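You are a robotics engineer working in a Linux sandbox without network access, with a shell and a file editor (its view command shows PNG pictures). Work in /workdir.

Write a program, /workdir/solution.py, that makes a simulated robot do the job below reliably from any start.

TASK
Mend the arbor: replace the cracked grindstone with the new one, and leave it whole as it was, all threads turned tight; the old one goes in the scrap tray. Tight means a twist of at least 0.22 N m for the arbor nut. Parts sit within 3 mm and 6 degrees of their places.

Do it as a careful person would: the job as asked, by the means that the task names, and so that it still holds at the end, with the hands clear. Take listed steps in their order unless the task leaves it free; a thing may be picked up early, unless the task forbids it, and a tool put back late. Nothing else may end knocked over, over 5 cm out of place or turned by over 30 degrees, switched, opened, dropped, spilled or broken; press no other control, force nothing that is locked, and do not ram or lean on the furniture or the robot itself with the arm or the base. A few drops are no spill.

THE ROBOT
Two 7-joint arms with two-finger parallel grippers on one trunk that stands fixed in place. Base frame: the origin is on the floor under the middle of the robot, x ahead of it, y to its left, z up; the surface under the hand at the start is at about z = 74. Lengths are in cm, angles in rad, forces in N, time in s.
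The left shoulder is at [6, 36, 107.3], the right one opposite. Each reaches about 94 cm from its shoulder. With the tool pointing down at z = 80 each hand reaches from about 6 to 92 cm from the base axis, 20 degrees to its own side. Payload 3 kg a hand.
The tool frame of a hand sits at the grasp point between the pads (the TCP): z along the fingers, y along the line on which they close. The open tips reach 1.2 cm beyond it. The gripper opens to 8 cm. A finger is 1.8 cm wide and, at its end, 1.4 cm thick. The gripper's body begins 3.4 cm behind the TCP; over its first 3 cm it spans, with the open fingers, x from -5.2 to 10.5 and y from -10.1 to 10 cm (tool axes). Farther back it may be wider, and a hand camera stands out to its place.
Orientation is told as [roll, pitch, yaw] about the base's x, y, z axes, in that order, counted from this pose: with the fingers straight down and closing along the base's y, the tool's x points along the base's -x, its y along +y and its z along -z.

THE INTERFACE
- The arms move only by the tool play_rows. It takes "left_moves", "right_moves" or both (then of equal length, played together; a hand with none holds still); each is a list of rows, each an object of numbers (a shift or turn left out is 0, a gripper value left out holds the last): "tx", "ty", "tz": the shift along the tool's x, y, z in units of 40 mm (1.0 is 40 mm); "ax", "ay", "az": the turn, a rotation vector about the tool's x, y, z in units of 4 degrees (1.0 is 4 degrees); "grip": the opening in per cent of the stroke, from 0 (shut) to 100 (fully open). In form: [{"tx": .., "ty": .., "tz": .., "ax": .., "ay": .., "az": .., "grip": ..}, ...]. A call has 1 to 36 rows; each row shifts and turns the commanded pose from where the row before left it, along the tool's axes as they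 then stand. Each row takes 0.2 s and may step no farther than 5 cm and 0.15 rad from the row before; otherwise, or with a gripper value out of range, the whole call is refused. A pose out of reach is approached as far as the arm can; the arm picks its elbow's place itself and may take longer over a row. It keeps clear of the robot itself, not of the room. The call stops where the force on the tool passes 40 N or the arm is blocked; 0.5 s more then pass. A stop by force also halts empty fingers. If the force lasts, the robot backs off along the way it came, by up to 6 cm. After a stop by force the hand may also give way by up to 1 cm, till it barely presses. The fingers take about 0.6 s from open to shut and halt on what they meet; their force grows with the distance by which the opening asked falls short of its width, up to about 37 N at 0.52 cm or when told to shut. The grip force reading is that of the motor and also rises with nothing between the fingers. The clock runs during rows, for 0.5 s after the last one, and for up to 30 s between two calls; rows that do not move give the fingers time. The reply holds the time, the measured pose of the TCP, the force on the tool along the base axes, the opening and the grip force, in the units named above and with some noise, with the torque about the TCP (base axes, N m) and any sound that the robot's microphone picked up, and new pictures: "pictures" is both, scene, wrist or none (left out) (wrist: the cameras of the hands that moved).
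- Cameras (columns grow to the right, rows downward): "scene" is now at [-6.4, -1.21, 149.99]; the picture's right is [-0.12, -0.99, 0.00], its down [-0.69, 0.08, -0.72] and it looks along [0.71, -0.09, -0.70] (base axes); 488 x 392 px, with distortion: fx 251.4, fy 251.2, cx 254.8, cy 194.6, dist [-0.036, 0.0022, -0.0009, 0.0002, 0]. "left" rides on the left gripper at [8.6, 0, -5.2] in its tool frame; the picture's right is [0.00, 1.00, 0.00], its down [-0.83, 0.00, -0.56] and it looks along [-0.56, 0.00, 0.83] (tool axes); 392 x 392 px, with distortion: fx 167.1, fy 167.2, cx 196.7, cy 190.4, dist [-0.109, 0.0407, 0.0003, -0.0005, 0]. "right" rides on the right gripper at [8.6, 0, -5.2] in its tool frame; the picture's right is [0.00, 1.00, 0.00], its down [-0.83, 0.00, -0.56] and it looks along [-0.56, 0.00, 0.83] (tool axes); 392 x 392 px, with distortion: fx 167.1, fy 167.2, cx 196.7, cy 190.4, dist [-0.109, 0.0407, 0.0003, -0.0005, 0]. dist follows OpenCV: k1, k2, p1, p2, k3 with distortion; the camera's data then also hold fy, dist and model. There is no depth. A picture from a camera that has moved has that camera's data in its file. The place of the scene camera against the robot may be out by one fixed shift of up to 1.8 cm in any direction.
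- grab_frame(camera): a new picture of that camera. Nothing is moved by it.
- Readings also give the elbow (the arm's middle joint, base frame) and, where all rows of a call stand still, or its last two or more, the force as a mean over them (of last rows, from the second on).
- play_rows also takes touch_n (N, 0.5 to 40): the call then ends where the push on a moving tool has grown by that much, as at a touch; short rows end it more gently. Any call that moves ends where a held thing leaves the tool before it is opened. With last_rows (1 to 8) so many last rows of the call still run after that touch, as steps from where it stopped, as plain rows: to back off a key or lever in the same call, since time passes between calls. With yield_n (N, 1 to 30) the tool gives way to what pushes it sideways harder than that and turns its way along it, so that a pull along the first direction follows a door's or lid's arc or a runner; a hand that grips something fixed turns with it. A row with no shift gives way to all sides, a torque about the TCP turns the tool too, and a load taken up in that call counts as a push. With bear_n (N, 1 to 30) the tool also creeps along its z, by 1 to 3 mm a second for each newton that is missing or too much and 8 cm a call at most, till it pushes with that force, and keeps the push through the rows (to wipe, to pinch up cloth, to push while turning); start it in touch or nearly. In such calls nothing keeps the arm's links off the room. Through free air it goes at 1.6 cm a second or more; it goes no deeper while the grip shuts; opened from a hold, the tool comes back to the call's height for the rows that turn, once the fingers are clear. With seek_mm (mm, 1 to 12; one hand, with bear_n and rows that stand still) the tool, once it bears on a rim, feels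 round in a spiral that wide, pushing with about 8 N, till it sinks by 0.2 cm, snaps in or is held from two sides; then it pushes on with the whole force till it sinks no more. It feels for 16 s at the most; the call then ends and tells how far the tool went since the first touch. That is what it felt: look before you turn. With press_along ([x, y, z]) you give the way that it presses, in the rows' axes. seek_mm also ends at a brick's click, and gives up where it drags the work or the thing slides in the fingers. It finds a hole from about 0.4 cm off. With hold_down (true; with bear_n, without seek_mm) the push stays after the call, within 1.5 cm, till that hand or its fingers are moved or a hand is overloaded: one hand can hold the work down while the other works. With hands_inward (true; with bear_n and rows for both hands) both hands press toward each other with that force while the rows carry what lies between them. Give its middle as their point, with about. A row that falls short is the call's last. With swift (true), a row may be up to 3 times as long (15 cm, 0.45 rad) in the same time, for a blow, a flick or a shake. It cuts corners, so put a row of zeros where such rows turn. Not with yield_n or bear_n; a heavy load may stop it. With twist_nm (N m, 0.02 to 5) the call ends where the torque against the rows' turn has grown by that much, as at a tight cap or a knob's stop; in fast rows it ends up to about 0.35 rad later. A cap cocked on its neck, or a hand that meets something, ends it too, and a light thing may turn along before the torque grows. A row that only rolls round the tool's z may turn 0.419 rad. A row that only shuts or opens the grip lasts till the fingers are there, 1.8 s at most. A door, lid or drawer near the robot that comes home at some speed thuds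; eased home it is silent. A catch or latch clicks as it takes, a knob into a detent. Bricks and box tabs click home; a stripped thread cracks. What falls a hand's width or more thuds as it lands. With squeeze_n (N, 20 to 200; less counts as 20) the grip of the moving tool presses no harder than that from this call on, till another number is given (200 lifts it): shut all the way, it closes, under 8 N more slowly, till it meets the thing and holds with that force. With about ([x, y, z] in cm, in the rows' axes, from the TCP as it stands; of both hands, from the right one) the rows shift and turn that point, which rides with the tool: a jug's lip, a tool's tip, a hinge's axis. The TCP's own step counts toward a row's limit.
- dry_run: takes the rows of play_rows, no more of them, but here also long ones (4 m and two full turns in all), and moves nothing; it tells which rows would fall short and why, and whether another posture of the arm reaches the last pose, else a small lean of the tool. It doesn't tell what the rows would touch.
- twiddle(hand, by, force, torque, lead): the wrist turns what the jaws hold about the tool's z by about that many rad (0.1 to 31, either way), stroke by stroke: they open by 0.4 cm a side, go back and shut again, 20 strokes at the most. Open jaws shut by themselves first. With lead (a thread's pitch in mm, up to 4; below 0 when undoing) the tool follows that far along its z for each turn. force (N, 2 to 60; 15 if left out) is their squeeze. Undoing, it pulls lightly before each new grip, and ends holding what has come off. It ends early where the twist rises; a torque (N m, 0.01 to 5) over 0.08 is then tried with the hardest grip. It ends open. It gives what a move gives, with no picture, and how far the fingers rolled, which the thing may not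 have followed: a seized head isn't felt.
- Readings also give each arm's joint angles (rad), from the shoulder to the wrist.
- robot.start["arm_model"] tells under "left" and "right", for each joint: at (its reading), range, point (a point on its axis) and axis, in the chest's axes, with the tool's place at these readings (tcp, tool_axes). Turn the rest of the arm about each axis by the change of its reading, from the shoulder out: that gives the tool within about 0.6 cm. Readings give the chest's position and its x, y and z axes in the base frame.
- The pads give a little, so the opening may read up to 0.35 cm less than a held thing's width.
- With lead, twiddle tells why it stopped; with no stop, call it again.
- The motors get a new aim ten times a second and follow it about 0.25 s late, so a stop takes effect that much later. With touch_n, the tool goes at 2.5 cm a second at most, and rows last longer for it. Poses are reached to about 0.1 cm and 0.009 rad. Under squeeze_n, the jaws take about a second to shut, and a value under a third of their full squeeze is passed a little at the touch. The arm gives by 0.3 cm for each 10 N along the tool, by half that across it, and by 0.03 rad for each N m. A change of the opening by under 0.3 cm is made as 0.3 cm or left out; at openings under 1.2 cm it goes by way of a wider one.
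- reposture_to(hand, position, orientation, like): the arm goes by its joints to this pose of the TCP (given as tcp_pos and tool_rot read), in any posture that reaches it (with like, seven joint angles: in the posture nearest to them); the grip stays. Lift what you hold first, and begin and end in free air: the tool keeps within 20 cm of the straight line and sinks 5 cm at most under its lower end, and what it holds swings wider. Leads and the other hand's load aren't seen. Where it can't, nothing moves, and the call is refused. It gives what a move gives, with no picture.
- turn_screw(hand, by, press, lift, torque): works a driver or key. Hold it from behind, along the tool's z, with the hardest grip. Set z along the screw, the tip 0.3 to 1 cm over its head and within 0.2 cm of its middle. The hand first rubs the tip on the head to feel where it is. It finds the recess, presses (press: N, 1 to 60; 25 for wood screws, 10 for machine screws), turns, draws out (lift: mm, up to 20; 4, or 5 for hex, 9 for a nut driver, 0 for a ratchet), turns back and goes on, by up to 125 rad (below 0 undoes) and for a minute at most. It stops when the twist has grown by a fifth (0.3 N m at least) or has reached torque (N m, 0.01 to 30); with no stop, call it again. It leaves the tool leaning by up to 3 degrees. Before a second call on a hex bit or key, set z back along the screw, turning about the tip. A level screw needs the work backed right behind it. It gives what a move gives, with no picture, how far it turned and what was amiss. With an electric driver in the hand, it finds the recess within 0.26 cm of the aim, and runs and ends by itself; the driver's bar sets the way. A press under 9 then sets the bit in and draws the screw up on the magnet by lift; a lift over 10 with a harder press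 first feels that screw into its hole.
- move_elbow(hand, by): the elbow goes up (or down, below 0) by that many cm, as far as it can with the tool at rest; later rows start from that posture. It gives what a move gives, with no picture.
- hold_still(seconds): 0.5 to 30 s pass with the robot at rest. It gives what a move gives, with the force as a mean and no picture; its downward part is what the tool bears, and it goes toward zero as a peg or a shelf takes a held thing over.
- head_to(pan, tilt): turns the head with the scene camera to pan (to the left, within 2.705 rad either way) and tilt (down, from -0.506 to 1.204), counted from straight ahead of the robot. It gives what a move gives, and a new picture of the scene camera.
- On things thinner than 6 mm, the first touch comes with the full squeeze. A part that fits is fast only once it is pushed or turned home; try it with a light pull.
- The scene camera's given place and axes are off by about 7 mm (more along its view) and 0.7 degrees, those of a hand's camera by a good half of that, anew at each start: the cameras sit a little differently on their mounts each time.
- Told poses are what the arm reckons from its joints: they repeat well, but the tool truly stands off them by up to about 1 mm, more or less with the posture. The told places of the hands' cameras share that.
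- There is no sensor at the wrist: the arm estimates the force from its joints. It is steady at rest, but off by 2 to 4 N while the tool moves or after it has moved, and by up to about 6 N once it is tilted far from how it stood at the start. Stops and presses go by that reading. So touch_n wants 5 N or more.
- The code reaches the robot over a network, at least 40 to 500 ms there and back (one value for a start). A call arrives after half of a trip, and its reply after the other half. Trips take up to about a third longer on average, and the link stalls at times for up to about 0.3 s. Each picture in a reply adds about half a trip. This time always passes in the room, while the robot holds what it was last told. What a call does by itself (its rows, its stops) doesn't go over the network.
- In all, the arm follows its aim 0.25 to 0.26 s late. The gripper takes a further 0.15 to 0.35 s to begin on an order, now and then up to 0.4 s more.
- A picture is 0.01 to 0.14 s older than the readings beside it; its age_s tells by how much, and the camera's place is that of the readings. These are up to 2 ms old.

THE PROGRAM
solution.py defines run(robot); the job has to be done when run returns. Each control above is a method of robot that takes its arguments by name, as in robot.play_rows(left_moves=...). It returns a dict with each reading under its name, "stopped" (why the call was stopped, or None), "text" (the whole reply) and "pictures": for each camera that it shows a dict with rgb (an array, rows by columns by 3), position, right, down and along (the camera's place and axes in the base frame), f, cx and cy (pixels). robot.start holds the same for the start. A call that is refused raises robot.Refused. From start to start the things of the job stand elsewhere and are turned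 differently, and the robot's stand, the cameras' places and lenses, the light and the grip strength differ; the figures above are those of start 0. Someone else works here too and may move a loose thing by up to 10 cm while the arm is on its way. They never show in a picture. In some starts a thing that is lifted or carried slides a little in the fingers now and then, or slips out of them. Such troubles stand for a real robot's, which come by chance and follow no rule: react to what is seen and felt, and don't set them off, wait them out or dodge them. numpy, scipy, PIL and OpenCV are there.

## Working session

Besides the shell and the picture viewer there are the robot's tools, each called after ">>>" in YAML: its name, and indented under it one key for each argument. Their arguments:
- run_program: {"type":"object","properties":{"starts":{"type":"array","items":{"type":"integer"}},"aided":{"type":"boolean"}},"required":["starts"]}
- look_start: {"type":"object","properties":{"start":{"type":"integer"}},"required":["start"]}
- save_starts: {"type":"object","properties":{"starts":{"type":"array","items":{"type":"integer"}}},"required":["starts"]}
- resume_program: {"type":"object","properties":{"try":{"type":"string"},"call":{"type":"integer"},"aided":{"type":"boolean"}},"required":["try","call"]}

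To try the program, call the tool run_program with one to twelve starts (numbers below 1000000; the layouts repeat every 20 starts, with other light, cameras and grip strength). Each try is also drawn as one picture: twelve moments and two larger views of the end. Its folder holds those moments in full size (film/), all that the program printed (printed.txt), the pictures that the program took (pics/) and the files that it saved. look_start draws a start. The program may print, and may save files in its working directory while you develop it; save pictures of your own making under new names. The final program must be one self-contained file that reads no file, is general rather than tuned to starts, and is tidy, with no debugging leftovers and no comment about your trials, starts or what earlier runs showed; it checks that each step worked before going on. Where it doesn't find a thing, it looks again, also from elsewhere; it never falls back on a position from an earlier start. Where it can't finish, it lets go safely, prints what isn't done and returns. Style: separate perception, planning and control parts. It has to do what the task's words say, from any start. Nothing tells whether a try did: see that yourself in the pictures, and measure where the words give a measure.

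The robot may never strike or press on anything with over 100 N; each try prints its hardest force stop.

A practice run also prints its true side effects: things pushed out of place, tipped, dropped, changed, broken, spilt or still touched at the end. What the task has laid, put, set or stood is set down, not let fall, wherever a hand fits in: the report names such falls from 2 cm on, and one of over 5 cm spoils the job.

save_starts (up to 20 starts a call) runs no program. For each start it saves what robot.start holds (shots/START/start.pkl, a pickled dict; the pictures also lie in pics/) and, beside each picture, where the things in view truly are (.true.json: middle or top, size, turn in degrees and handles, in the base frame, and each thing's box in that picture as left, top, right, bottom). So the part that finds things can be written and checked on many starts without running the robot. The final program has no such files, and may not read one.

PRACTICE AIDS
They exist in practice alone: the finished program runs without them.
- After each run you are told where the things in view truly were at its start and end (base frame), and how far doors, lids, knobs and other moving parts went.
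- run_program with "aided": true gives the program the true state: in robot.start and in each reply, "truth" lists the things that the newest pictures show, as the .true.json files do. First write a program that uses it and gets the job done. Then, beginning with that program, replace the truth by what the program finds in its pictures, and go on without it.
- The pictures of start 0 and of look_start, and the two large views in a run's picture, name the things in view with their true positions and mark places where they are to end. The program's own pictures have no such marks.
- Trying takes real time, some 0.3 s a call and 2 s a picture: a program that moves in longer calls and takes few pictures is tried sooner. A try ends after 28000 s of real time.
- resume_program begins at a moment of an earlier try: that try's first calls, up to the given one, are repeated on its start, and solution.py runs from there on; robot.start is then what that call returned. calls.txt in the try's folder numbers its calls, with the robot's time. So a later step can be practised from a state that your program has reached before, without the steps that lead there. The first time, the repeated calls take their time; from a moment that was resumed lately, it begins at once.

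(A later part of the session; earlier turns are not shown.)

View /workdir/view/a.png

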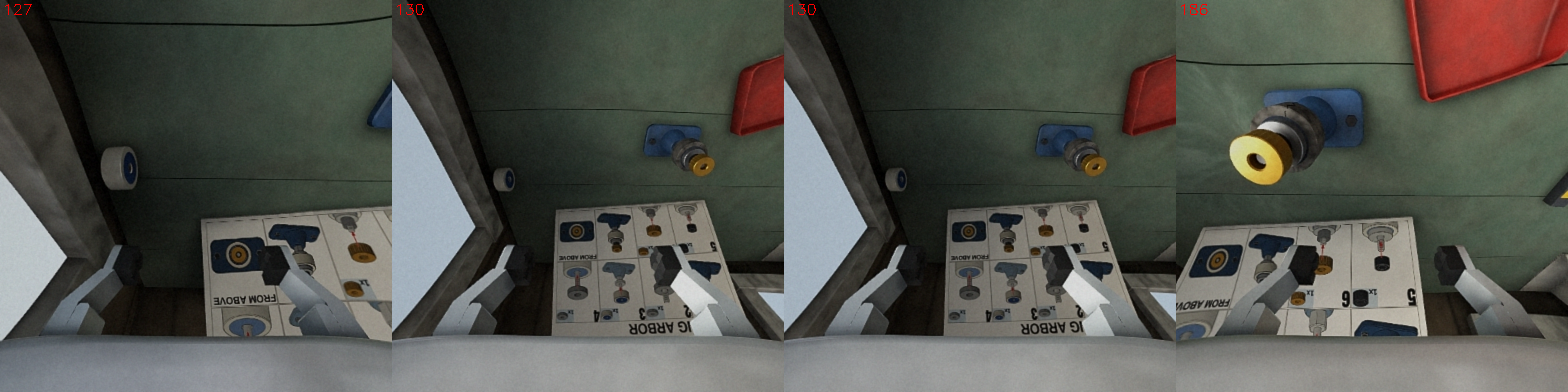

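```bash
cd /workdir; cat build.sh; ls; wc -l src/*.py; cat src/e_job.py
```

```text
#!/bin/bash
cd /workdir; cat src/[a-e]_*.py $1 > solution.py; python3 -m py_compile solution.py && wc -l solution.py
__pycache__
build.sh
dev
notes.txt
pics
runs
shots
solution.py
src
start0
view
   72 src/a_head.py
  276 src/b_percept.py
  189 src/c_plan.py
  168 src/d_arm.py
  433 src/e_job.py
 1138 total


# ======================================================================================================
# Control: the job
# ======================================================================================================

REST = {'left': (42.0, 38.0), 'right': (50.0, -30.0)}

# Where the hand looks from: for the arbor; round the arbor; round a part; over the nut (x, z and yaw).
LOOKOUTS = ((55, -12), (45, -25), (50, 5), (68, -15), (35, -10))
SURVEY_OFFSETS = ((-2, -18), (-8, 0), (-2, 14), (-6, 26), (-18, 12), (-18, -12), (6, -8), (6, 8))
INSPECTION_OFFSETS = ((1, 0), (2, -6), (7, 0), (2, 6), (-5, 0))
CALIBRATION_POSES = ((0, 4.0, 0.0), (0, 0, -1.0), (0, 0, 1.2), (-4, 0.5, 0.0), (3, 4.0, 0.0), (0, 0, 0.0))
LOOK_HEIGHT = 5.0                   # over the gripping pose, for a close look at a part

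STROKE = (-1.0, 1.2)                # yaws between which the nut is turned
STROKE_RISE = THREAD_PITCH * (STROKE[1] - STROKE[0]) / (2 * np.pi)
NUT_OPENING = 2 * NUT.radius + 1.1
NUT_FREE_Z = SHAFT_TIP_Z - 0.15     # underside of the nut where it rests on the thread's start
FIRM_TWIST = 0.35                   # N m; well over the 0.22 that counts as tight
MOST_STROKES = 36
ATTEMPTS = 10


class Job:
    """What is known of the bench, and the steps that change it."""

    def __init__(self, robot):
        self.robot = robot
        self.right, self.left = Arm(robot, 'right'), Arm(robot, 'left')
        self.axis = self.map = None
        self.nut_home = None        # where the camera first showed the nut's underside
        self.first_views = []
        self.mounted = {OLD_STONE, FLANGE, SLEEVE, NUT}
        self.loose = {}             # part -> middle of its underside
        self.nut_z = NUT.seat

    def steps(self):
        return [('find the arbor', self.locate_arbor),
                ('find the new grindstone and the scrap tray', self.survey),
                *((f'take off the {part.name}', partial(self.carry, self.right, part, self.park))
                  for part in (NUT, SLEEVE, FLANGE)),
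                ('lay the cracked grindstone in the scrap tray', self.scrap),
                *((f'put on the {part.name}', partial(self.carry, self.right, part, self.put_on))
                  for part in (NEW_STONE, FLANGE, SLEEVE)),
                ('put on the arbor nut and turn it tight', partial(self.carry, self.right, NUT, self.screw_on)),
                ('see that the cracked grindstone is still in the scrap tray', self.scrap),
                ('take the hands away', partial(self.rest, self.right))]

    # ---- getting about ----

    def travel(self, arm, xy, z=TRAVEL_Z, yaw=0.0, lean=0.0):
        turn = (arm.yaw, arm.lean), (yaw, lean)
        arm.travel(xy, z, yaw, lean, self.map.place_to_turn(arm.side, arm.aim, xy, *turn) if self.map else arm.aim)

    def hover(self, arm, stance):
        if stance is None:
            raise OutOfReach(f'a part or its place is out of the {arm.side} arm\'s reach')
        self.travel(arm, stance.tcp, TRAVEL_Z, stance.yaw, stance.lean)

    def rest(self, arm):
        self.travel(arm, REST[arm.side], SURVEY_Z + 5)

    # ---- looking ----

    def look_from(self, arm, xy):
        self.travel(arm, into_reach(arm.side, xy, 4.0, least=42.0), SURVEY_Z)
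        return arm.look()

    def look_about(self, arm):
        """Views of the bench from one spot round the arbor after another."""
        for offset in SURVEY_OFFSETS:
            if arm is self.right or offset[1] >= 0:
                yield self.look_from(arm, self.axis + offset)

    def look(self, arm):
        """A view from where the hand is, which also keeps the tray's place up to date."""
        view = arm.look()
        self.map.tray = find_tray([view], self.map.tray.centre, 25, tolerance=0.5) or self.map.tray
        return view

    def look_at(self, arm, place):
        """Views of a place from close by, from one side after another."""
        for offset in INSPECTION_OFFSETS:
            stance = self.map.stance(arm.side, at(into_reach(arm.side, place[:2] + offset, 1.0), TRAVEL_Z), 8.0)
            if stance.room > 1.5:
                self.hover(arm, stance)
                yield self.look(arm)

    def calibrate_on_nut(self, guess):
        """Calibrate the right hand's camera on the nut; gives the nut's place, or None if that failed."""
        arm = self.right
        views = [arm.look()]
        for dx, dz, yaw in CALIBRATION_POSES:
            arm.go(at(into_reach(arm.side, guess + (dx, 0), 1.0), TRAVEL_Z + dz), yaw)
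            views.append(arm.look())
        arm.mount, place = calibrate(views, NUT, at(guess, NUT.seat)) or (None, None)
        return place

    def locate_arbor(self):
        guess = find_arbor([View(picture) for picture in self.robot.start['pictures'].values()])
        self.rest(self.left)
        for lookout in LOOKOUTS:
            if guess is None:
                guess = find_arbor([self.look_from(self.right, lookout)])
            if guess is not None:
                guess = find_arbor([self.look_from(self.right, guess - (5, 0))])
            self.nut_home = None if guess is None else self.calibrate_on_nut(guess)
            if self.nut_home is not None:
                self.axis = self.nut_home[:2]
                return
            guess = None
        raise Trouble('the arbor is not to be seen')

    def survey(self):
        views = self.first_views
        for view in self.look_about(self.right):
            views.append(view)
            if len(views) >= 3:
                stone = find_part(views, NEW_STONE, at(self.axis, BENCH_Z), 45)
                tray = find_tray(views, self.axis, 55)
                if stone is not None and tray is not None:
                    self.loose[NEW_STONE] = stone
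                    self.map = BenchMap(self.axis, views, tray, self.loose, self.mounted)
                    return
        raise Trouble('the new grindstone or the scrap tray is not to be seen')

    def relocate_tray(self, arm):
        for view in chain([arm.look()], self.look_about(arm)):
            tray = find_tray([view], self.map.tray.centre, 25)
            if tray:
                self.map.tray = tray
                return
        raise Trouble('the scrap tray is not to be seen')

    def search_for(self, arm, part):
        """Middle and axis of a part that has gone astray, however it lies."""
        views, inspected = [], [*self.loose.values()]
        for view in self.look_about(arm):
            views.append(view)
            if len(views) < 2:
                continue
            for blob in find_newcomers(views, self.first_views, part, self.map.cells, self.map.known):
                if all(distance(blob, other) > 1.5 for other in inspected):
                    inspected.append(blob)
                    pose = self.inspect(arm, part, blob)
                    if pose:
                        return pose
        raise Trouble(f'the {part.name} is not to be seen')

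    def inspect(self, arm, part, place):
        """The part's pose, if it lies at that place."""
        views = list(self.look_at(arm, place))
        return fit_pose(views, part, place) if len(views) > 1 else None

    # ---- taking parts ----

    def carry(self, arm, part, deliver):
        """Take the part from wherever it is and deliver it; fetch it again if it slips."""
        for _ in range(ATTEMPTS):
            try:
                if not (part in self.mounted and self.lift_off(part)):
                    self.pick_up(arm, part)
                if deliver(arm, part):
                    return
            except Slipped:
                arm.wait(2.0)
                arm.open(opening_for(part))
                self.loose.pop(part, None)
                if arm is self.right and distance(arm.position, self.axis) < 7.0:
                    self.mounted.add(part)
            except OutOfReach:
                if arm is self.left or arm.holding:
                    raise
                self.carry_with_left(part, partial(self.park, sides=('left', 'right')))
        raise Trouble(f'the {part.name} does not get to its place')

    def carry_with_left(self, part, deliver):
        self.rest(self.right)
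        self.carry(self.left, part, deliver)
        self.rest(self.left)

    def lift_off(self, part):
        """Lift the part off the shaft; tells whether the fingers found it there."""
        arm = self.right
        self.travel(arm, self.axis)
        if part == NUT:
            found = self.unscrew()
        else:
            arm.open(opening_for(part))
            arm.lower(part.seat + part.grip)
            found = arm.close_on(part)
        self.mounted.discard(part)
        if not found:
            arm.open(opening_for(part))
        arm.rise(TRAVEL_Z, step=0.7)
        return found

    def pick_up(self, arm, part):
        """Take the part from the bench, level in the upright hand."""
        missed = []
        for _ in range(ATTEMPTS):
            place = self.loose.pop(part, None)
            if place is None:
                arm.rise(TRAVEL_Z)
                place = find_part([self.look(arm)], part, self.map.on_ground(arm.position), 14)
            pose = None
            if place is not None:
                place = self.map.on_ground(place)
                stance = self.map.stance(arm.side, place + UP * part.grip, opening_for(part))
                if stance and stance.room > 0.2 and all(distance(place, other) > 1.0 for other in missed):
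                    if self.take_level(arm, part, place, stance):
                        return
                    missed.append(place)
                    continue
                pose = self.inspect(arm, part, place)
            self.retrieve(arm, part, *(pose or self.search_for(arm, part)))
            missed.clear()
        raise Trouble(f'the fingers get no hold of the {part.name}')

    def take_level(self, arm, part, place, stance):
        """Look closely at a part that lies flat, and lift it; tells whether the fingers got hold of it."""
        self.hover(arm, stance)
        arm.open(stance.opening)
        arm.lower(stance.tcp[2] + LOOK_HEIGHT)
        seen = find_part([arm.look()], part, place, 1.5)
        if seen is None:
            return False
        arm.go(at(seen, arm.aim[2]), within=0.1)
        if not (arm.lower(stance.tcp[2]) < 0.5 and arm.close_on(part)):
            arm.open(stance.opening)
        arm.rise(TRAVEL_Z)
        return arm.holding is not None

    def retrieve(self, arm, part, middle, axis):
        """Grip a part that lies awkwardly as best the hand can, and lay it down in the open, flat if possible."""
        stance = self.map.grip(arm.side, part, middle, axis)
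        self.hover(arm, stance)
        arm.open(stance.opening)
        if arm.lower(stance.tcp[2]) > 0.3:
            arm.move(arm.aim + 0.15 * UP)
        if not arm.close_on(part, level=False):
            arm.open(stance.opening)
            return
        arm.rise(TRAVEL_Z)
        spot, opening = self.find_room(arm, part, (arm.side,), self.axis), arm.gap + 1.4
        self.hover(arm, self.map.stance(arm.side, spot + 1.5 * UP, opening, lean=flattest_lean(stance, axis)))
        arm.lower(BENCH_Z + part.radius + 1.0, overshoot=part.radius)
        arm.open(opening)
        self.loose[part] = spot

    # ---- delivering parts ----

    def hover_with(self, arm, part, place):
        self.hover(arm, self.map.stance(arm.side, place + UP * part.grip, 2 * part.radius + 1.0))

    def find_room(self, arm, part, sides, near):
        """Take the held part over a bare spot of the bench that these arms reach; gives the spot."""
        for _ in range(ATTEMPTS):
            spot = self.map.free_spot(part, sides, near)
            if spot is None:
                break
            self.hover_with(arm, part, spot)
            if is_bare(arm.look(), spot, part.radius + 1.0):
                return spot
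            self.map.occupy(spot, part.radius + 1.0)
        raise Trouble(f'there is no room on the bench for the {part.name}')

    def lay(self, arm, part, place):
        """Lay the held part down on the place that the hand is over; tells whether nothing was in the way."""
        grip_z = place[2] + part.grip
        arm.go(at(place, grip_z + 4.0), step=1.5)
        if arm.lower(grip_z, overshoot=0.8) > 1.0:
            return False
        arm.open(2 * part.radius + 1.0)
        arm.rise(grip_z + LOOK_HEIGHT)
        seen = find_part([arm.look()], part, place, 4)
        self.loose[part] = place if seen is None else seen
        return True

    def park(self, arm, part, sides=('right',), near=None):
        """Lay the held part on a bare spot of the bench that these arms reach."""
        while True:
            spot = self.find_room(arm, part, sides, self.axis if near is None else near)
            if self.lay(arm, part, spot):
                return True
            self.map.occupy(spot, part.radius + 1.0)

    def lay_in_tray(self, arm, part):
        """Lay the held part in the tray or, if that is too far, where the other hand can take it."""
        for _ in range(ATTEMPTS):
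            centre = self.map.tray.centre
            if not within_reach(arm.side, centre, -1.5):
                return self.park(arm, part, ('left', 'right'), centre)
            place = at(into_reach(arm.side, centre), TRAY_FLOOR_Z)
            self.hover_with(arm, part, place)
            self.relocate_tray(arm)
            if distance(self.map.tray.centre, centre) < 0.7 and distance(arm.position, place) < 0.7:
                if self.lay(arm, part, place):
                    return True
        raise Trouble(f'the {part.name} does not go into the scrap tray')

    def is_scrapped(self):
        """Whether the cracked stone is seen to lie inside the tray."""
        for view in self.look_at(self.right, self.map.tray.centre):
            seen = find_part([view], OLD_STONE, at(self.map.tray.centre, TRAY_FLOOR_Z), 5)
            if seen is not None and self.map.tray.rim_distance(*seen[:2]) < 0.5 - OLD_STONE.radius:
                self.loose[OLD_STONE] = seen
                return True
        return False

    def scrap(self):
        for _ in range(ATTEMPTS):
            if OLD_STONE not in self.mounted and self.is_scrapped():
                return
            if OLD_STONE in self.mounted or within_reach('right', self.map.tray.centre, -1.5):
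                self.carry(self.right, OLD_STONE, self.lay_in_tray)
            else:
                self.carry_with_left(OLD_STONE, self.lay_in_tray)
        raise Trouble('neither hand gets the cracked grindstone into the scrap tray')

    def put_on(self, arm, part):
        """Slide the held part over the shaft; tells whether it went home, else it lies on the bench again."""
        grip_z = (NUT_FREE_Z if part == NUT else part.seat) + part.grip
        self.travel(arm, self.axis)
        arm.go(at(self.axis, SHAFT_TIP_Z + part.grip + 1.0), within=0.08)
        arm.move(at(self.axis, grip_z - 0.6), step=0.15, touch_n=8.0)
        if part == NUT or arm.position[2] > grip_z + 0.8:
            arm.move(arm.aim + 0.4 * UP)
            arm.seek()
        if arm.position[2] > grip_z + 0.8:
            arm.rise(TRAVEL_Z, step=0.7)
            self.park(arm, part)
            return False
        arm.open(opening_for(part))
        self.mounted.add(part)
        return True

    # ---- the nut ----

    def grip_nut(self, yaw):
        """Take hold of the nut at that yaw with the open fingers; tells whether it is there."""
        arm = self.right
        arm.move(at(self.axis, self.nut_z + NUT.grip), step=0.5, touch_n=10.0)
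        arm.move(yaw=yaw, turn=0.3)
        if arm.close_on(NUT):
            return True
        arm.open(NUT_OPENING)
        return arm.close_on(NUT)

    def unscrew(self):
        """Turn the nut till it comes off in the fingers; tells whether it was on the shaft."""
        arm = self.right
        for _ in range(MOST_STROKES):
            arm.open(NUT_OPENING)
            if not self.grip_nut(STROKE[0]):
                return False
            before = arm.position, arm.axes
            if arm.move(yaw=STROKE[1]):
                continue
            if self.nut_z < NUT.seat + 1.5 * STROKE_RISE:
                self.axis = felt_centre(before, (arm.position, arm.axes))
            self.nut_z = min(self.nut_z + STROKE_RISE, NUT_FREE_Z)
            if self.nut_z > NUT_FREE_Z - THREAD_PITCH:
                z = arm.position[2]
                arm.move(arm.aim + 0.5 * UP, step=0.1)
                if arm.position[2] > z + 0.3:
                    self.nut_z = NUT_FREE_Z
                    return True
                arm.move(arm.aim - 0.5 * UP, step=0.25)
        raise Trouble('the nut does not come off')

    def turn_nut_down(self, **limit):
        """One stroke on the nut; tells whether it ended at the limit."""
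        arm = self.right
        if not self.grip_nut(STROKE[1]):
            raise Slipped
        firm = arm.move(yaw=STROKE[0], **limit)
        arm.open(NUT_OPENING)
        self.nut_z = max(self.nut_z - THREAD_PITCH * (STROKE[1] - arm.yaw) / (2 * np.pi), NUT.seat)
        return firm

    def nut_is_home(self):
        self.travel(self.right, self.axis)
        seen, outline = fit_outline(self.right.look(), NUT, self.nut_home + 0.3 * UP, (0, 0, 0.7))
        self.nut_z = float(np.clip(seen[2], NUT.seat, NUT_FREE_Z))
        return outline > 0.3 and seen[2] < NUT.seat + THREAD_PITCH

    def screw_on(self, arm, nut):
        """Turn the nut on till it is firm twice running and is seen at its place, then pull it tight.

        A stopped stroke may swing back and ease the nut, so the last ones run on while the fingers slide round it.
        """
        if not self.put_on(arm, nut):
            return False
        firm_strokes = 0
        for _ in range(MOST_STROKES):
            firm_strokes = firm_strokes + 1 if self.turn_nut_down(twist_nm=FIRM_TWIST) else 0
            if firm_strokes >= 2 and self.nut_is_home():
                for _ in range(3):
                    self.turn_nut_down()
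                return True
        return False

    # ---- giving up ----

    def let_go(self):
        """Lay down what a hand holds, and take the hands away, as far as that can be done."""
        for arm in (self.right, self.left):
            part = arm.holding
            with suppress(Trouble, Slipped, self.robot.Refused):
                if part and part not in self.mounted:
                    self.park(arm, part, (arm.side,), arm.position)
            with suppress(Trouble, Slipped, self.robot.Refused):
                if arm.holding and part not in self.mounted:
                    arm.lower(BENCH_Z + part.grip, overshoot=0.8)
                if arm.gap < 7.0:
                    arm.open(arm.gap + 1.2)
                arm.rise(TRAVEL_Z)


def run(robot):
    job = Job(robot)
    steps = job.steps()
    try:
        while steps:
            steps[0][1]()
            del steps[0]
    except (Trouble, Slipped, robot.Refused) as trouble:
        job.let_go()
        print(f'Stopped: {trouble}. Not done: ' + '; '.join(name for name, _ in steps) + '.')
    else:
        print('The arbor is mended.')
```

```bash
cd /workdir; cat src/a_head.py src/c_plan.py src/d_arm.py
```

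```text
"""Replace the cracked grindstone on the arbor with the new one.

The right hand unscrews the nut, parks nut, sleeve and flange on the bench, lays the cracked stone in the
scrap tray, stacks the new stone, flange and sleeve on the shaft and turns the nut tight. The left hand helps
where the tray is out of the right hand's reach. Lengths are in cm, angles in rad, places in the base frame.
"""
from contextlib import suppress
from dataclasses import dataclass
from functools import partial
from itertools import chain, product

import cv2
import numpy as np
from scipy import ndimage, optimize
from scipy.spatial.transform import Rotation


# ======================================================================================================
# The things of the job
# ======================================================================================================

@dataclass(frozen=True)
class Part:
    """A ring that sits on the arbor's shaft."""
    name: str
    radius: float
    height: float
    seat: float           # z of its underside on the assembled arbor
    grip: float           # height of the TCP over its underside while it is held
    face: tuple           # rings on its face: radius, colour, least and most log brightness over the ground's
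    label: float = 0.0    # radius of the paper label on its face
    least_outline: float = 0.45     # edge strength below which a sighting is not believed

    @property
    def colour(self):
        return self.face[0][1]

    def half_depth(self, tilt):
        """Height of its middle over its lowest point."""
        return self.radius * np.sin(tilt) + self.height / 2 * np.cos(tilt)


BENCH_Z = 74.0
NUT = Part('arbor nut', 1.7, 1.5, BENCH_Z + 11.7, 1.4, ((1.15, 'brass', -0.5, 9), (0.2, 'any', -9, 0.0)))
SLEEVE = Part('spacer sleeve', 1.1, 1.4, BENCH_Z + 10.3, 1.4, ((0.85, 'grey', -1.6, 0.35), (0.2, 'any', -9, -1.0)))
FLANGE = Part('steel flange', 1.9, 0.9, BENCH_Z + 9.4, 1.4, ((1.3, 'grey', -0.3, 9), (0.2, 'any', -9, -0.2)))
OLD_STONE = Part('cracked grindstone', 2.8, 2.5, BENCH_Z + 6.9, 2.7,
                 ((2.4, 'grey', -1.0, 0.5), (1.3, 'blue', -1.0, 0.3), (0.2, 'any', -9, -0.4)), 1.95, 0.3)
NEW_STONE = Part('new grindstone', 2.8, 2.5, BENCH_Z + 6.9, 2.7,
                 ((2.4, 'grey', 0.4, 9), (1.3, 'blue', 0.1, 9)), 1.95)

BORE_RADIUS = 0.6
SHAFT_TIP_Z = BENCH_Z + 12.6
THREAD_PITCH = 0.15
ARBOR_PROFILE = ((2.5, 2.5), (1.9, 6.9), (0.5, 12.6))    # radius and height of cone, lower flange and shaft
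PLATE_REACH, PLATE_HEIGHT = 7.5, 1.1
TRAY_SIZE, TRAY_HEIGHT, TRAY_FLOOR_Z = (13.0, 12.0), 3.0, BENCH_Z + 0.4
UP = np.array([0.0, 0.0, 1.0])


def at(xy, z):
    return np.array([xy[0], xy[1], z], float)


def distance(a, b):
    """Distance between two places as seen from above."""
    return float(np.hypot(a[0] - b[0], a[1] - b[1]))


def tool_axes(yaw, lean=0.0, roll=0.0):
    """Tool axes as columns; with all angles zero the fingers point down and close along y."""
    return Rotation.from_euler('xyz', [roll, -lean, yaw]).as_matrix() @ np.diag([-1.0, 1.0, -1.0])


# ======================================================================================================
# Planning
# ======================================================================================================

SHOULDER = {'left': (6.0, 36.0), 'right': (6.0, -36.0)}
REACH = 78.5                    # from the shoulder, seen from above, with the fingers pointing down
WRIST_HEIGHT = 20.7             # of the wrist over the TCP
WRIST_RANGE = (-1.85, 2.4)      # yaw of the hand against the bearing of its arm
YAWS = np.arange(-2.4, 2.81, 0.1)
SURVEY_Z = BENCH_Z + 31         # the hand is above everything on the bench
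TRAVEL_Z = SHAFT_TIP_Z + 4.5    # a held part clears the arbor
MOST_LEAN = 0.42                # farther, the hand's camera would touch the bench
WALL_MARGIN = 3.0               # a window frame may stand out from a wall

# Boxes of the hand in tool axes: middle x and y, half length and width, height of the underside over the TCP.
HAND_BOXES = ((0.0, 0.0, 2.3, 10.3, 3.4),      # body
              (-3.9, 0.0, 1.3, 1.9, 4.5),      # back of the body
              (9.3, 0.0, 2.0, 2.0, 4.8),       # camera
              (5.2, 0.0, 2.8, 1.5, 7.0),       # camera bracket
              (0.0, 0.0, 4.4, 4.4, 11.0))      # wrist


@dataclass
class Stance:
    """A pose of the hand with the opening of its fingers, and the least gap to its surroundings there."""
    tcp: np.ndarray
    yaw: float
    lean: float
    opening: float
    room: float


def bearing(side, xy):
    return float(np.arctan2(xy[1] - SHOULDER[side][1], xy[0] - SHOULDER[side][0]))


def within_reach(side, xy, margin=0.0):
    return np.hypot(xy[0] - SHOULDER[side][0], xy[1] - SHOULDER[side][1]) <= REACH - margin


def into_reach(side, xy, margin=0.0, least=0.0):
    """The place nearest to xy that the arm reaches with this margin, at least that far from the shoulder."""
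    arm = np.asarray(xy[:2], float) - SHOULDER[side]
    length = np.linalg.norm(arm)
    return SHOULDER[side] + arm * np.clip(length, least, REACH - margin) / length


def reaches(side, tcp, yaw, lean):
    wrist = tcp - WRIST_HEIGHT * tool_axes(yaw, lean)[:, 2]
    return within_reach(side, wrist, -0.5) and WRIST_RANGE[0] < yaw - bearing(side, wrist) < WRIST_RANGE[1]


def opening_for(part):
    return 2 * part.radius + 1.8


def flattest_lean(stance, axis):
    """The lean at which a part that was gripped in this stance, with its axis that way, lies most nearly flat."""
    held_axis = tool_axes(stance.yaw, stance.lean).T @ axis
    return max((0.0, stance.lean, -MOST_LEAN), key=lambda lean: min(abs(tool_axes(0, lean)[2] @ held_axis), 0.95))


class BenchMap:
    """What stands on the bench round the arbor; chooses free spots and stances of the hand."""
    CELL = 0.5

    def __init__(self, axis, views, tray, loose, mounted):
        self.axis, self.tray, self.loose, self.mounted = axis, tray, loose, mounted
        self.x, self.y = np.meshgrid(axis[0] + np.arange(-32, 32, self.CELL),
                                     axis[1] + np.arange(-56, 50, self.CELL), indexing='ij')
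        self.cells = np.stack([self.x, self.y, np.full_like(self.x, BENCH_Z)], axis=-1)
        bare = np.any([view.shows('bench', self.cells) > 0.5 for view in views], axis=0)
        bare = ndimage.binary_opening(ndimage.binary_closing(bare), iterations=2)
        for part, place in loose.items():
            bare |= self._distance(place) < part.radius + 1.5
        plate = ~bare & (self._distance(axis) < PLATE_REACH)
        self.bare = bare | (tray.rim_distance(self.x, self.y) < 2.5) & ~plate
        self.known = self.bare | plate
        self.fixed = np.where(plate, PLATE_HEIGHT, self._unknown_heights(self.known))
        for radius, height in ARBOR_PROFILE:
            self.fixed[self._distance(axis) <= radius] = height

    def _distance(self, xy):
        return np.hypot(self.x - xy[0], self.y - xy[1])

    def _unknown_heights(self, known):
        """What hides the bench is taken to rise steeply from its near edge; beside the bench is wall."""
        last_known = np.maximum.accumulate(np.where(known, self.x, -np.inf), axis=0)
        heights = np.where(known, 0.0, np.minimum(2.0 + 2.0 * (self.x - last_known), 40.0))
        heights[np.isinf(last_known)] = 0.0
        heights[:, ndimage.binary_dilation(~known.any(axis=0), iterations=round(WALL_MARGIN / self.CELL))] = 40.0
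        return heights

    def occupy(self, xy, radius):
        """Note that something stands where the bench was taken to be bare."""
        self.fixed[self._distance(xy) <= radius] += 2.0

    def on_ground(self, xy):
        return at(xy, TRAY_FLOOR_Z if self.tray.rim_distance(*xy[:2]) < 0 else BENCH_Z)

    def _heights(self):
        heights = self.fixed.copy()
        heights[np.abs(self.tray.rim_distance(self.x, self.y) + 0.25) < 0.5] = TRAY_HEIGHT
        tops = [(place, part.radius, place[2] + part.height) for part, place in self.loose.items()]
        tops += [(self.axis, part.radius, part.seat + part.height) for part in self.mounted]
        for place, radius, top in tops:
            inside = self._distance(place) <= radius
            heights[inside] = np.maximum(heights[inside], top - BENCH_Z)
        return heights

    def _obstacles(self, near):
        """Points on and in the things round a place."""
        heights = self._heights()
        return np.concatenate([np.stack([self.x, self.y, BENCH_Z + np.minimum(heights, top)], axis=-1)
                               [(heights > bottom) & (self._distance(near) < 16)]
                               for bottom, top in ((0, 3), (3, 7), (7, 10), (10, 16), (16, 40))])

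    @staticmethod
    def _room(obstacles, tcp, yaw, lean, opening):
        """The least gap between the obstacles and the hand, with all that its fingers sweep as they shut."""
        x, y, z = ((obstacles - tcp) @ tool_axes(yaw, lean)).T
        fingers = (0.0, 0.0, 0.9, opening / 2 + 1.4, -1.2), (0.0, 0.0, 0.9, opening / 2 + 2.6, 1.2)
        gaps = []
        for middle_x, middle_y, half_x, half_y, underside in (*HAND_BOXES, *fingers):
            apart = np.stack([np.abs(x - middle_x) - half_x, np.abs(y - middle_y) - half_y, underside + z])
            gaps.append(np.linalg.norm(np.maximum(apart, 0), axis=0) + np.minimum(apart.max(axis=0), 0))
        return float(np.min(gaps, initial=np.inf))

    def stance(self, side, place, opening, yaws=YAWS, lean=0.0, offset=0.0):
        """The stance nearest to straight ahead that leaves the hand ample room, or else the most; None if too far."""
        obstacles = self._obstacles(place)
        poses = [(place - offset * tool_axes(yaw)[:, 0], float(yaw), lean) for yaw in yaws]
        stances = [Stance(*pose, opening, self._room(obstacles, *pose, opening))
                   for pose in poses if reaches(side, *pose)]
        return max(stances, default=None,
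                   key=lambda stance: min(stance.room, 2.0) - 0.2 * abs(stance.yaw) - 0.05 * stance.yaw ** 4)

    def grip(self, side, part, middle, axis):
        """A stance for gripping the part as it lies: the plainest way that leaves room, else the roomiest."""
        tilt, azimuth = np.arccos(min(abs(axis[2]), 1.0)), np.arctan2(axis[1], axis[0])
        askew, on_rim = np.abs(np.sin(YAWS - azimuth)), tilt > 1.1
        across_rim = 2 * part.radius + 1.4, YAWS[askew * np.sin(tilt) < 0.16]
        by_faces = part.height + 1.8, YAWS[(askew > 0.98) & on_rim]
        leans = (MOST_LEAN, 0.0, -MOST_LEAN) if on_rim else (0.0, MOST_LEAN, -MOST_LEAN)
        lowest, stances = middle[2] - part.half_depth(tilt), []
        for rise, offset, (opening, yaws), lean in product((0.0, 0.4 * part.height), (0.0, 0.6, -0.6),
                                                           (across_rim, by_faces), leans):
            height = rise + max(part.half_depth(tilt) + 0.3, 1.4 + 0.6 * abs(lean))
            stance = self.stance(side, at(middle, lowest + height), opening, yaws, lean, offset)
            if stance and stance.room > 0.2:
                return stance
            stances += [stance] if stance else []
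        return max(stances, key=lambda stance: stance.room, default=None)

    def place_to_turn(self, side, here, there, first, last):
        """Where, on its way, the hand has room to turn from one yaw and lean to another."""
        def room(xy):
            tcp = at(xy, TRAVEL_Z)
            obstacles = self._obstacles(tcp)
            return min(1.5, *(self._room(obstacles, tcp, yaw, lean, 8.0) if reaches(side, tcp, yaw, lean) else -np.inf
                              for yaw, lean in np.linspace(first, last, 7)))

        return max((here, there, self.axis - (12, 0), self.axis - (12, 18)), key=room)

    def _passing_room(self):
        """For a part laid on each cell, how clear the ways between the arbor and the things stay of the others."""
        x, y = np.linspace(self.axis[0], self.x, 16), np.linspace(self.axis[1], self.y, 16)
        gaps = [self.tray.rim_distance(x, y)]
        for part, place in self.loose.items():
            gaps.append(np.hypot(x - place[0], y - place[1]) - part.radius)
            gaps.append([self._distance(point) - part.radius for point in np.linspace(self.axis, place[:2], 16)])
        return np.min(gaps, axis=(0, 1))

    def free_spot(self, part, sides, near):
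        """A bare spot for the part, well away from edges and other things, that these arms reach."""
        heights = self._heights()
        room = ndimage.distance_transform_edt(np.pad(self.bare & (heights == 0), 1))[1:-1, 1:-1] * self.CELL
        headroom = ndimage.distance_transform_edt(heights < 4.0) * self.CELL
        inland = ndimage.distance_transform_edt(ndimage.binary_fill_holes(self.bare)) * self.CELL
        score = (np.minimum(room - part.radius, 5.5) + 0.5 * np.minimum(headroom, 13.0)
                 + 0.4 * np.minimum(inland, 12.0) + 0.4 * np.clip(self._passing_room(), 0.0, 4.0)
                 - 0.06 * self._distance(near))
        for side in sides:
            score[~within_reach(side, (self.x, self.y), margin=5.0)] = -np.inf
        score[room < part.radius + 2.0] = -np.inf
        best = np.unravel_index(np.argmax(score), score.shape)
        return at((self.x[best], self.y[best]), BENCH_Z) if np.isfinite(score[best]) else None


# ======================================================================================================
# Control: one arm
# ======================================================================================================

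class Trouble(Exception):
    """The job cannot go on."""


class OutOfReach(Trouble):
    """The arm does not get to a place."""


class Slipped(Exception):
    """The part has left the fingers."""


class Arm:
    """Moves a hand to absolute poses by keeping track of the pose that was last commanded."""
    SQUEEZE = 60.0
    LEG = 20.0                  # longest level move before the elbow is looked after

    def __init__(self, robot, side):
        self.robot, self.side = robot, side
        self.reading = robot.start
        self.holding = None
        self.mount = None
        self._aim_at_measured()

    def _read(self, key):
        return np.array(self.reading[f'{self.side}_{key}'], float)

    @property
    def position(self):
        return self._read('tcp_pos')

    @property
    def axes(self):
        roll, pitch, yaw = self._read('tool_rot')
        return tool_axes(yaw, -pitch, roll)

    @property
    def gap(self):
        return float(self._read('finger_gap'))

    @property
    def squeezes(self):
        """Whether the fingers press on something between them."""
        return self.gap > 0.4 and self._read('grasp_force') > 12.0

    def _aim_at_measured(self):
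        _, pitch, self.yaw = self._read('tool_rot')
        self.aim, self.aim_axes, self.lean = self.position, self.axes, -pitch

    def _take_reading(self, reading):
        self.reading = reading
        if self.holding and (not self.squeezes or 'left the tool' in (reading['stopped'] or '')):
            self.holding = None
            self._aim_at_measured()
            raise Slipped

    def _play(self, rows, **options):
        """Play rows and tell whether they were stopped."""
        self._take_reading(self.robot.play_rows(**{f'{self.side}_moves': rows}, **options))
        stopped = bool(self.reading['stopped'])
        if stopped or 'bear_n' in options:
            self._aim_at_measured()
        return stopped

    def move(self, position=None, yaw=None, lean=None, step=3.0, turn=0.12, **options):
        """Go straight to a pose; what is left out stays. Tells whether the move was stopped."""
        start = np.array([*self.aim, self.yaw, self.lean])
        end = np.array([*(self.aim if position is None else position),
                        self.yaw if yaw is None else yaw, self.lean if lean is None else lean])
        count = int(np.ceil(max(np.linalg.norm((end - start)[:3]) / step,
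                                np.linalg.norm((end - start)[3:]) / turn, 1)))
        path = np.linspace(start, end, count + 1)[1:]
        for stretch in np.array_split(path, -(-count // 36)):
            rows = []
            for pose in stretch:
                axes = tool_axes(*pose[3:])
                shift = self.aim_axes.T @ (pose[:3] - self.aim) / 4
                swing = Rotation.from_matrix(self.aim_axes.T @ axes).as_rotvec(degrees=True) / 4
                rows.append(dict(zip(('tx', 'ty', 'tz', 'ax', 'ay', 'az'), map(float, (*shift, *swing)))))
                self.aim, self.aim_axes, (self.yaw, self.lean) = pose[:3], axes, pose[3:]
            if self._play(rows, **options):
                return True
        return False

    def go(self, position, yaw=None, lean=None, within=0.2, **options):
        """Move through free air, and make sure that the hand gets there."""
        yaw, lean = self.yaw if yaw is None else yaw, self.lean if lean is None else lean
        for _ in range(3):
            if self.move(position, yaw, lean, **options):
                raise Trouble(f'the {self.side} arm met something on its way')
            if np.linalg.norm(self.position - position) < within and np.abs(self.axes - self.aim_axes).max() < 0.015:
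                return
            self._aim_at_measured()
        if np.linalg.norm(self.position - position) > 1.0:
            raise Trouble(f'the {self.side} arm does not reach {np.round(position, 1)}')

    def rise(self, z, step=2.0):
        if z > self.aim[2] + 0.2:
            self.go(at(self.aim, z), step=step)

    def travel(self, xy, z, yaw, lean, turning_place):
        """Go up, across and down to a pose, turning the hand at that place on the way."""
        self.rise(TRAVEL_Z)
        level = max(z, self.aim[2])
        if level > self.aim[2] + 0.2:
            self._cross(self.aim, level)
        if abs(yaw - self.yaw) + abs(lean - self.lean) > 0.02:
            self._cross(turning_place, level)
            self.go(self.aim, yaw, lean)
        self._cross(xy, level)
        if np.linalg.norm(self.aim - at(xy, z)) > 0.02:
            self.go(at(xy, z))

    def _cross(self, xy, z):
        """Go to a place leg by leg; high up, where the arm reaches less far, only as near to it as it gets."""
        end = at(into_reach(self.side, xy, 3.0) if z > TRAVEL_Z + 6 else xy, z)
        legs = int(np.ceil(np.linalg.norm(end - self.aim) / self.LEG))
        for waypoint in np.linspace(self.aim, end, legs + 1)[1:]:
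            self.go(waypoint, step=4.0 if self.holding else 2.0)
            self._tuck_elbow()

    def _tuck_elbow(self):
        """Keep the elbow from drifting outward: the first and third joints share the arm's bearing."""
        joints, aim, yaw = self._read('joint angles'), self.aim, self.yaw
        ahead = bearing(self.side, aim)
        if abs(joints[0] - 0.4 * ahead) > 0.25 and abs(self.lean) < 0.02:
            joints[::2] = 0.4 * ahead, 0.6 * ahead, 0.0, ahead - yaw
            with suppress(self.robot.Refused):
                self._take_reading(self.robot.reposture_to(hand=self.side, position=aim.tolist(),
                                                           orientation=[0.0, 0.0, float(yaw)], like=joints.tolist()))
                self._aim_at_measured()
                self.go(aim, yaw, 0.0)

    def lower(self, z, overshoot=0.0):
        """Go straight down to the first touch, expected at z; tells how far over z the hand then is."""
        if not (self.aim[2] > z + 1.5 and self.move(at(self.aim, z + 1.0), step=0.5, touch_n=10.0)):
            self.move(at(self.aim, z - overshoot), step=0.15, touch_n=7.0)
        return self.position[2] - z

    def wait(self, seconds, **options):
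        self._play([{}] * int(np.ceil(seconds / 0.2)), **options)

    def seek(self):
        """Feel round for the shaft with the held part, and push it down over it."""
        self.wait(0.6, bear_n=8.0, seek_mm=6.0)

    def open(self, width):
        self.holding = None
        self._play([{'grip': min(width / 8, 1.0) * 100}])

    def close_on(self, part, level=True):
        """Shut the fingers and tell whether they hold something as wide as the part, level or any way up."""
        for _ in range(3):
            if not self._play([{'grip': 0}], squeeze_n=self.SQUEEZE):
                break
        widths = [2 * part.radius] + ([] if level else [part.height])
        self.holding = part if self.squeezes and any(-0.5 < self.gap - width < 0.15 for width in widths) else None
        return self.holding is not None

    def look(self):
        self.wait(0.2, pictures='wrist')
        return View(self.reading['pictures'][self.side], self.mount)
```

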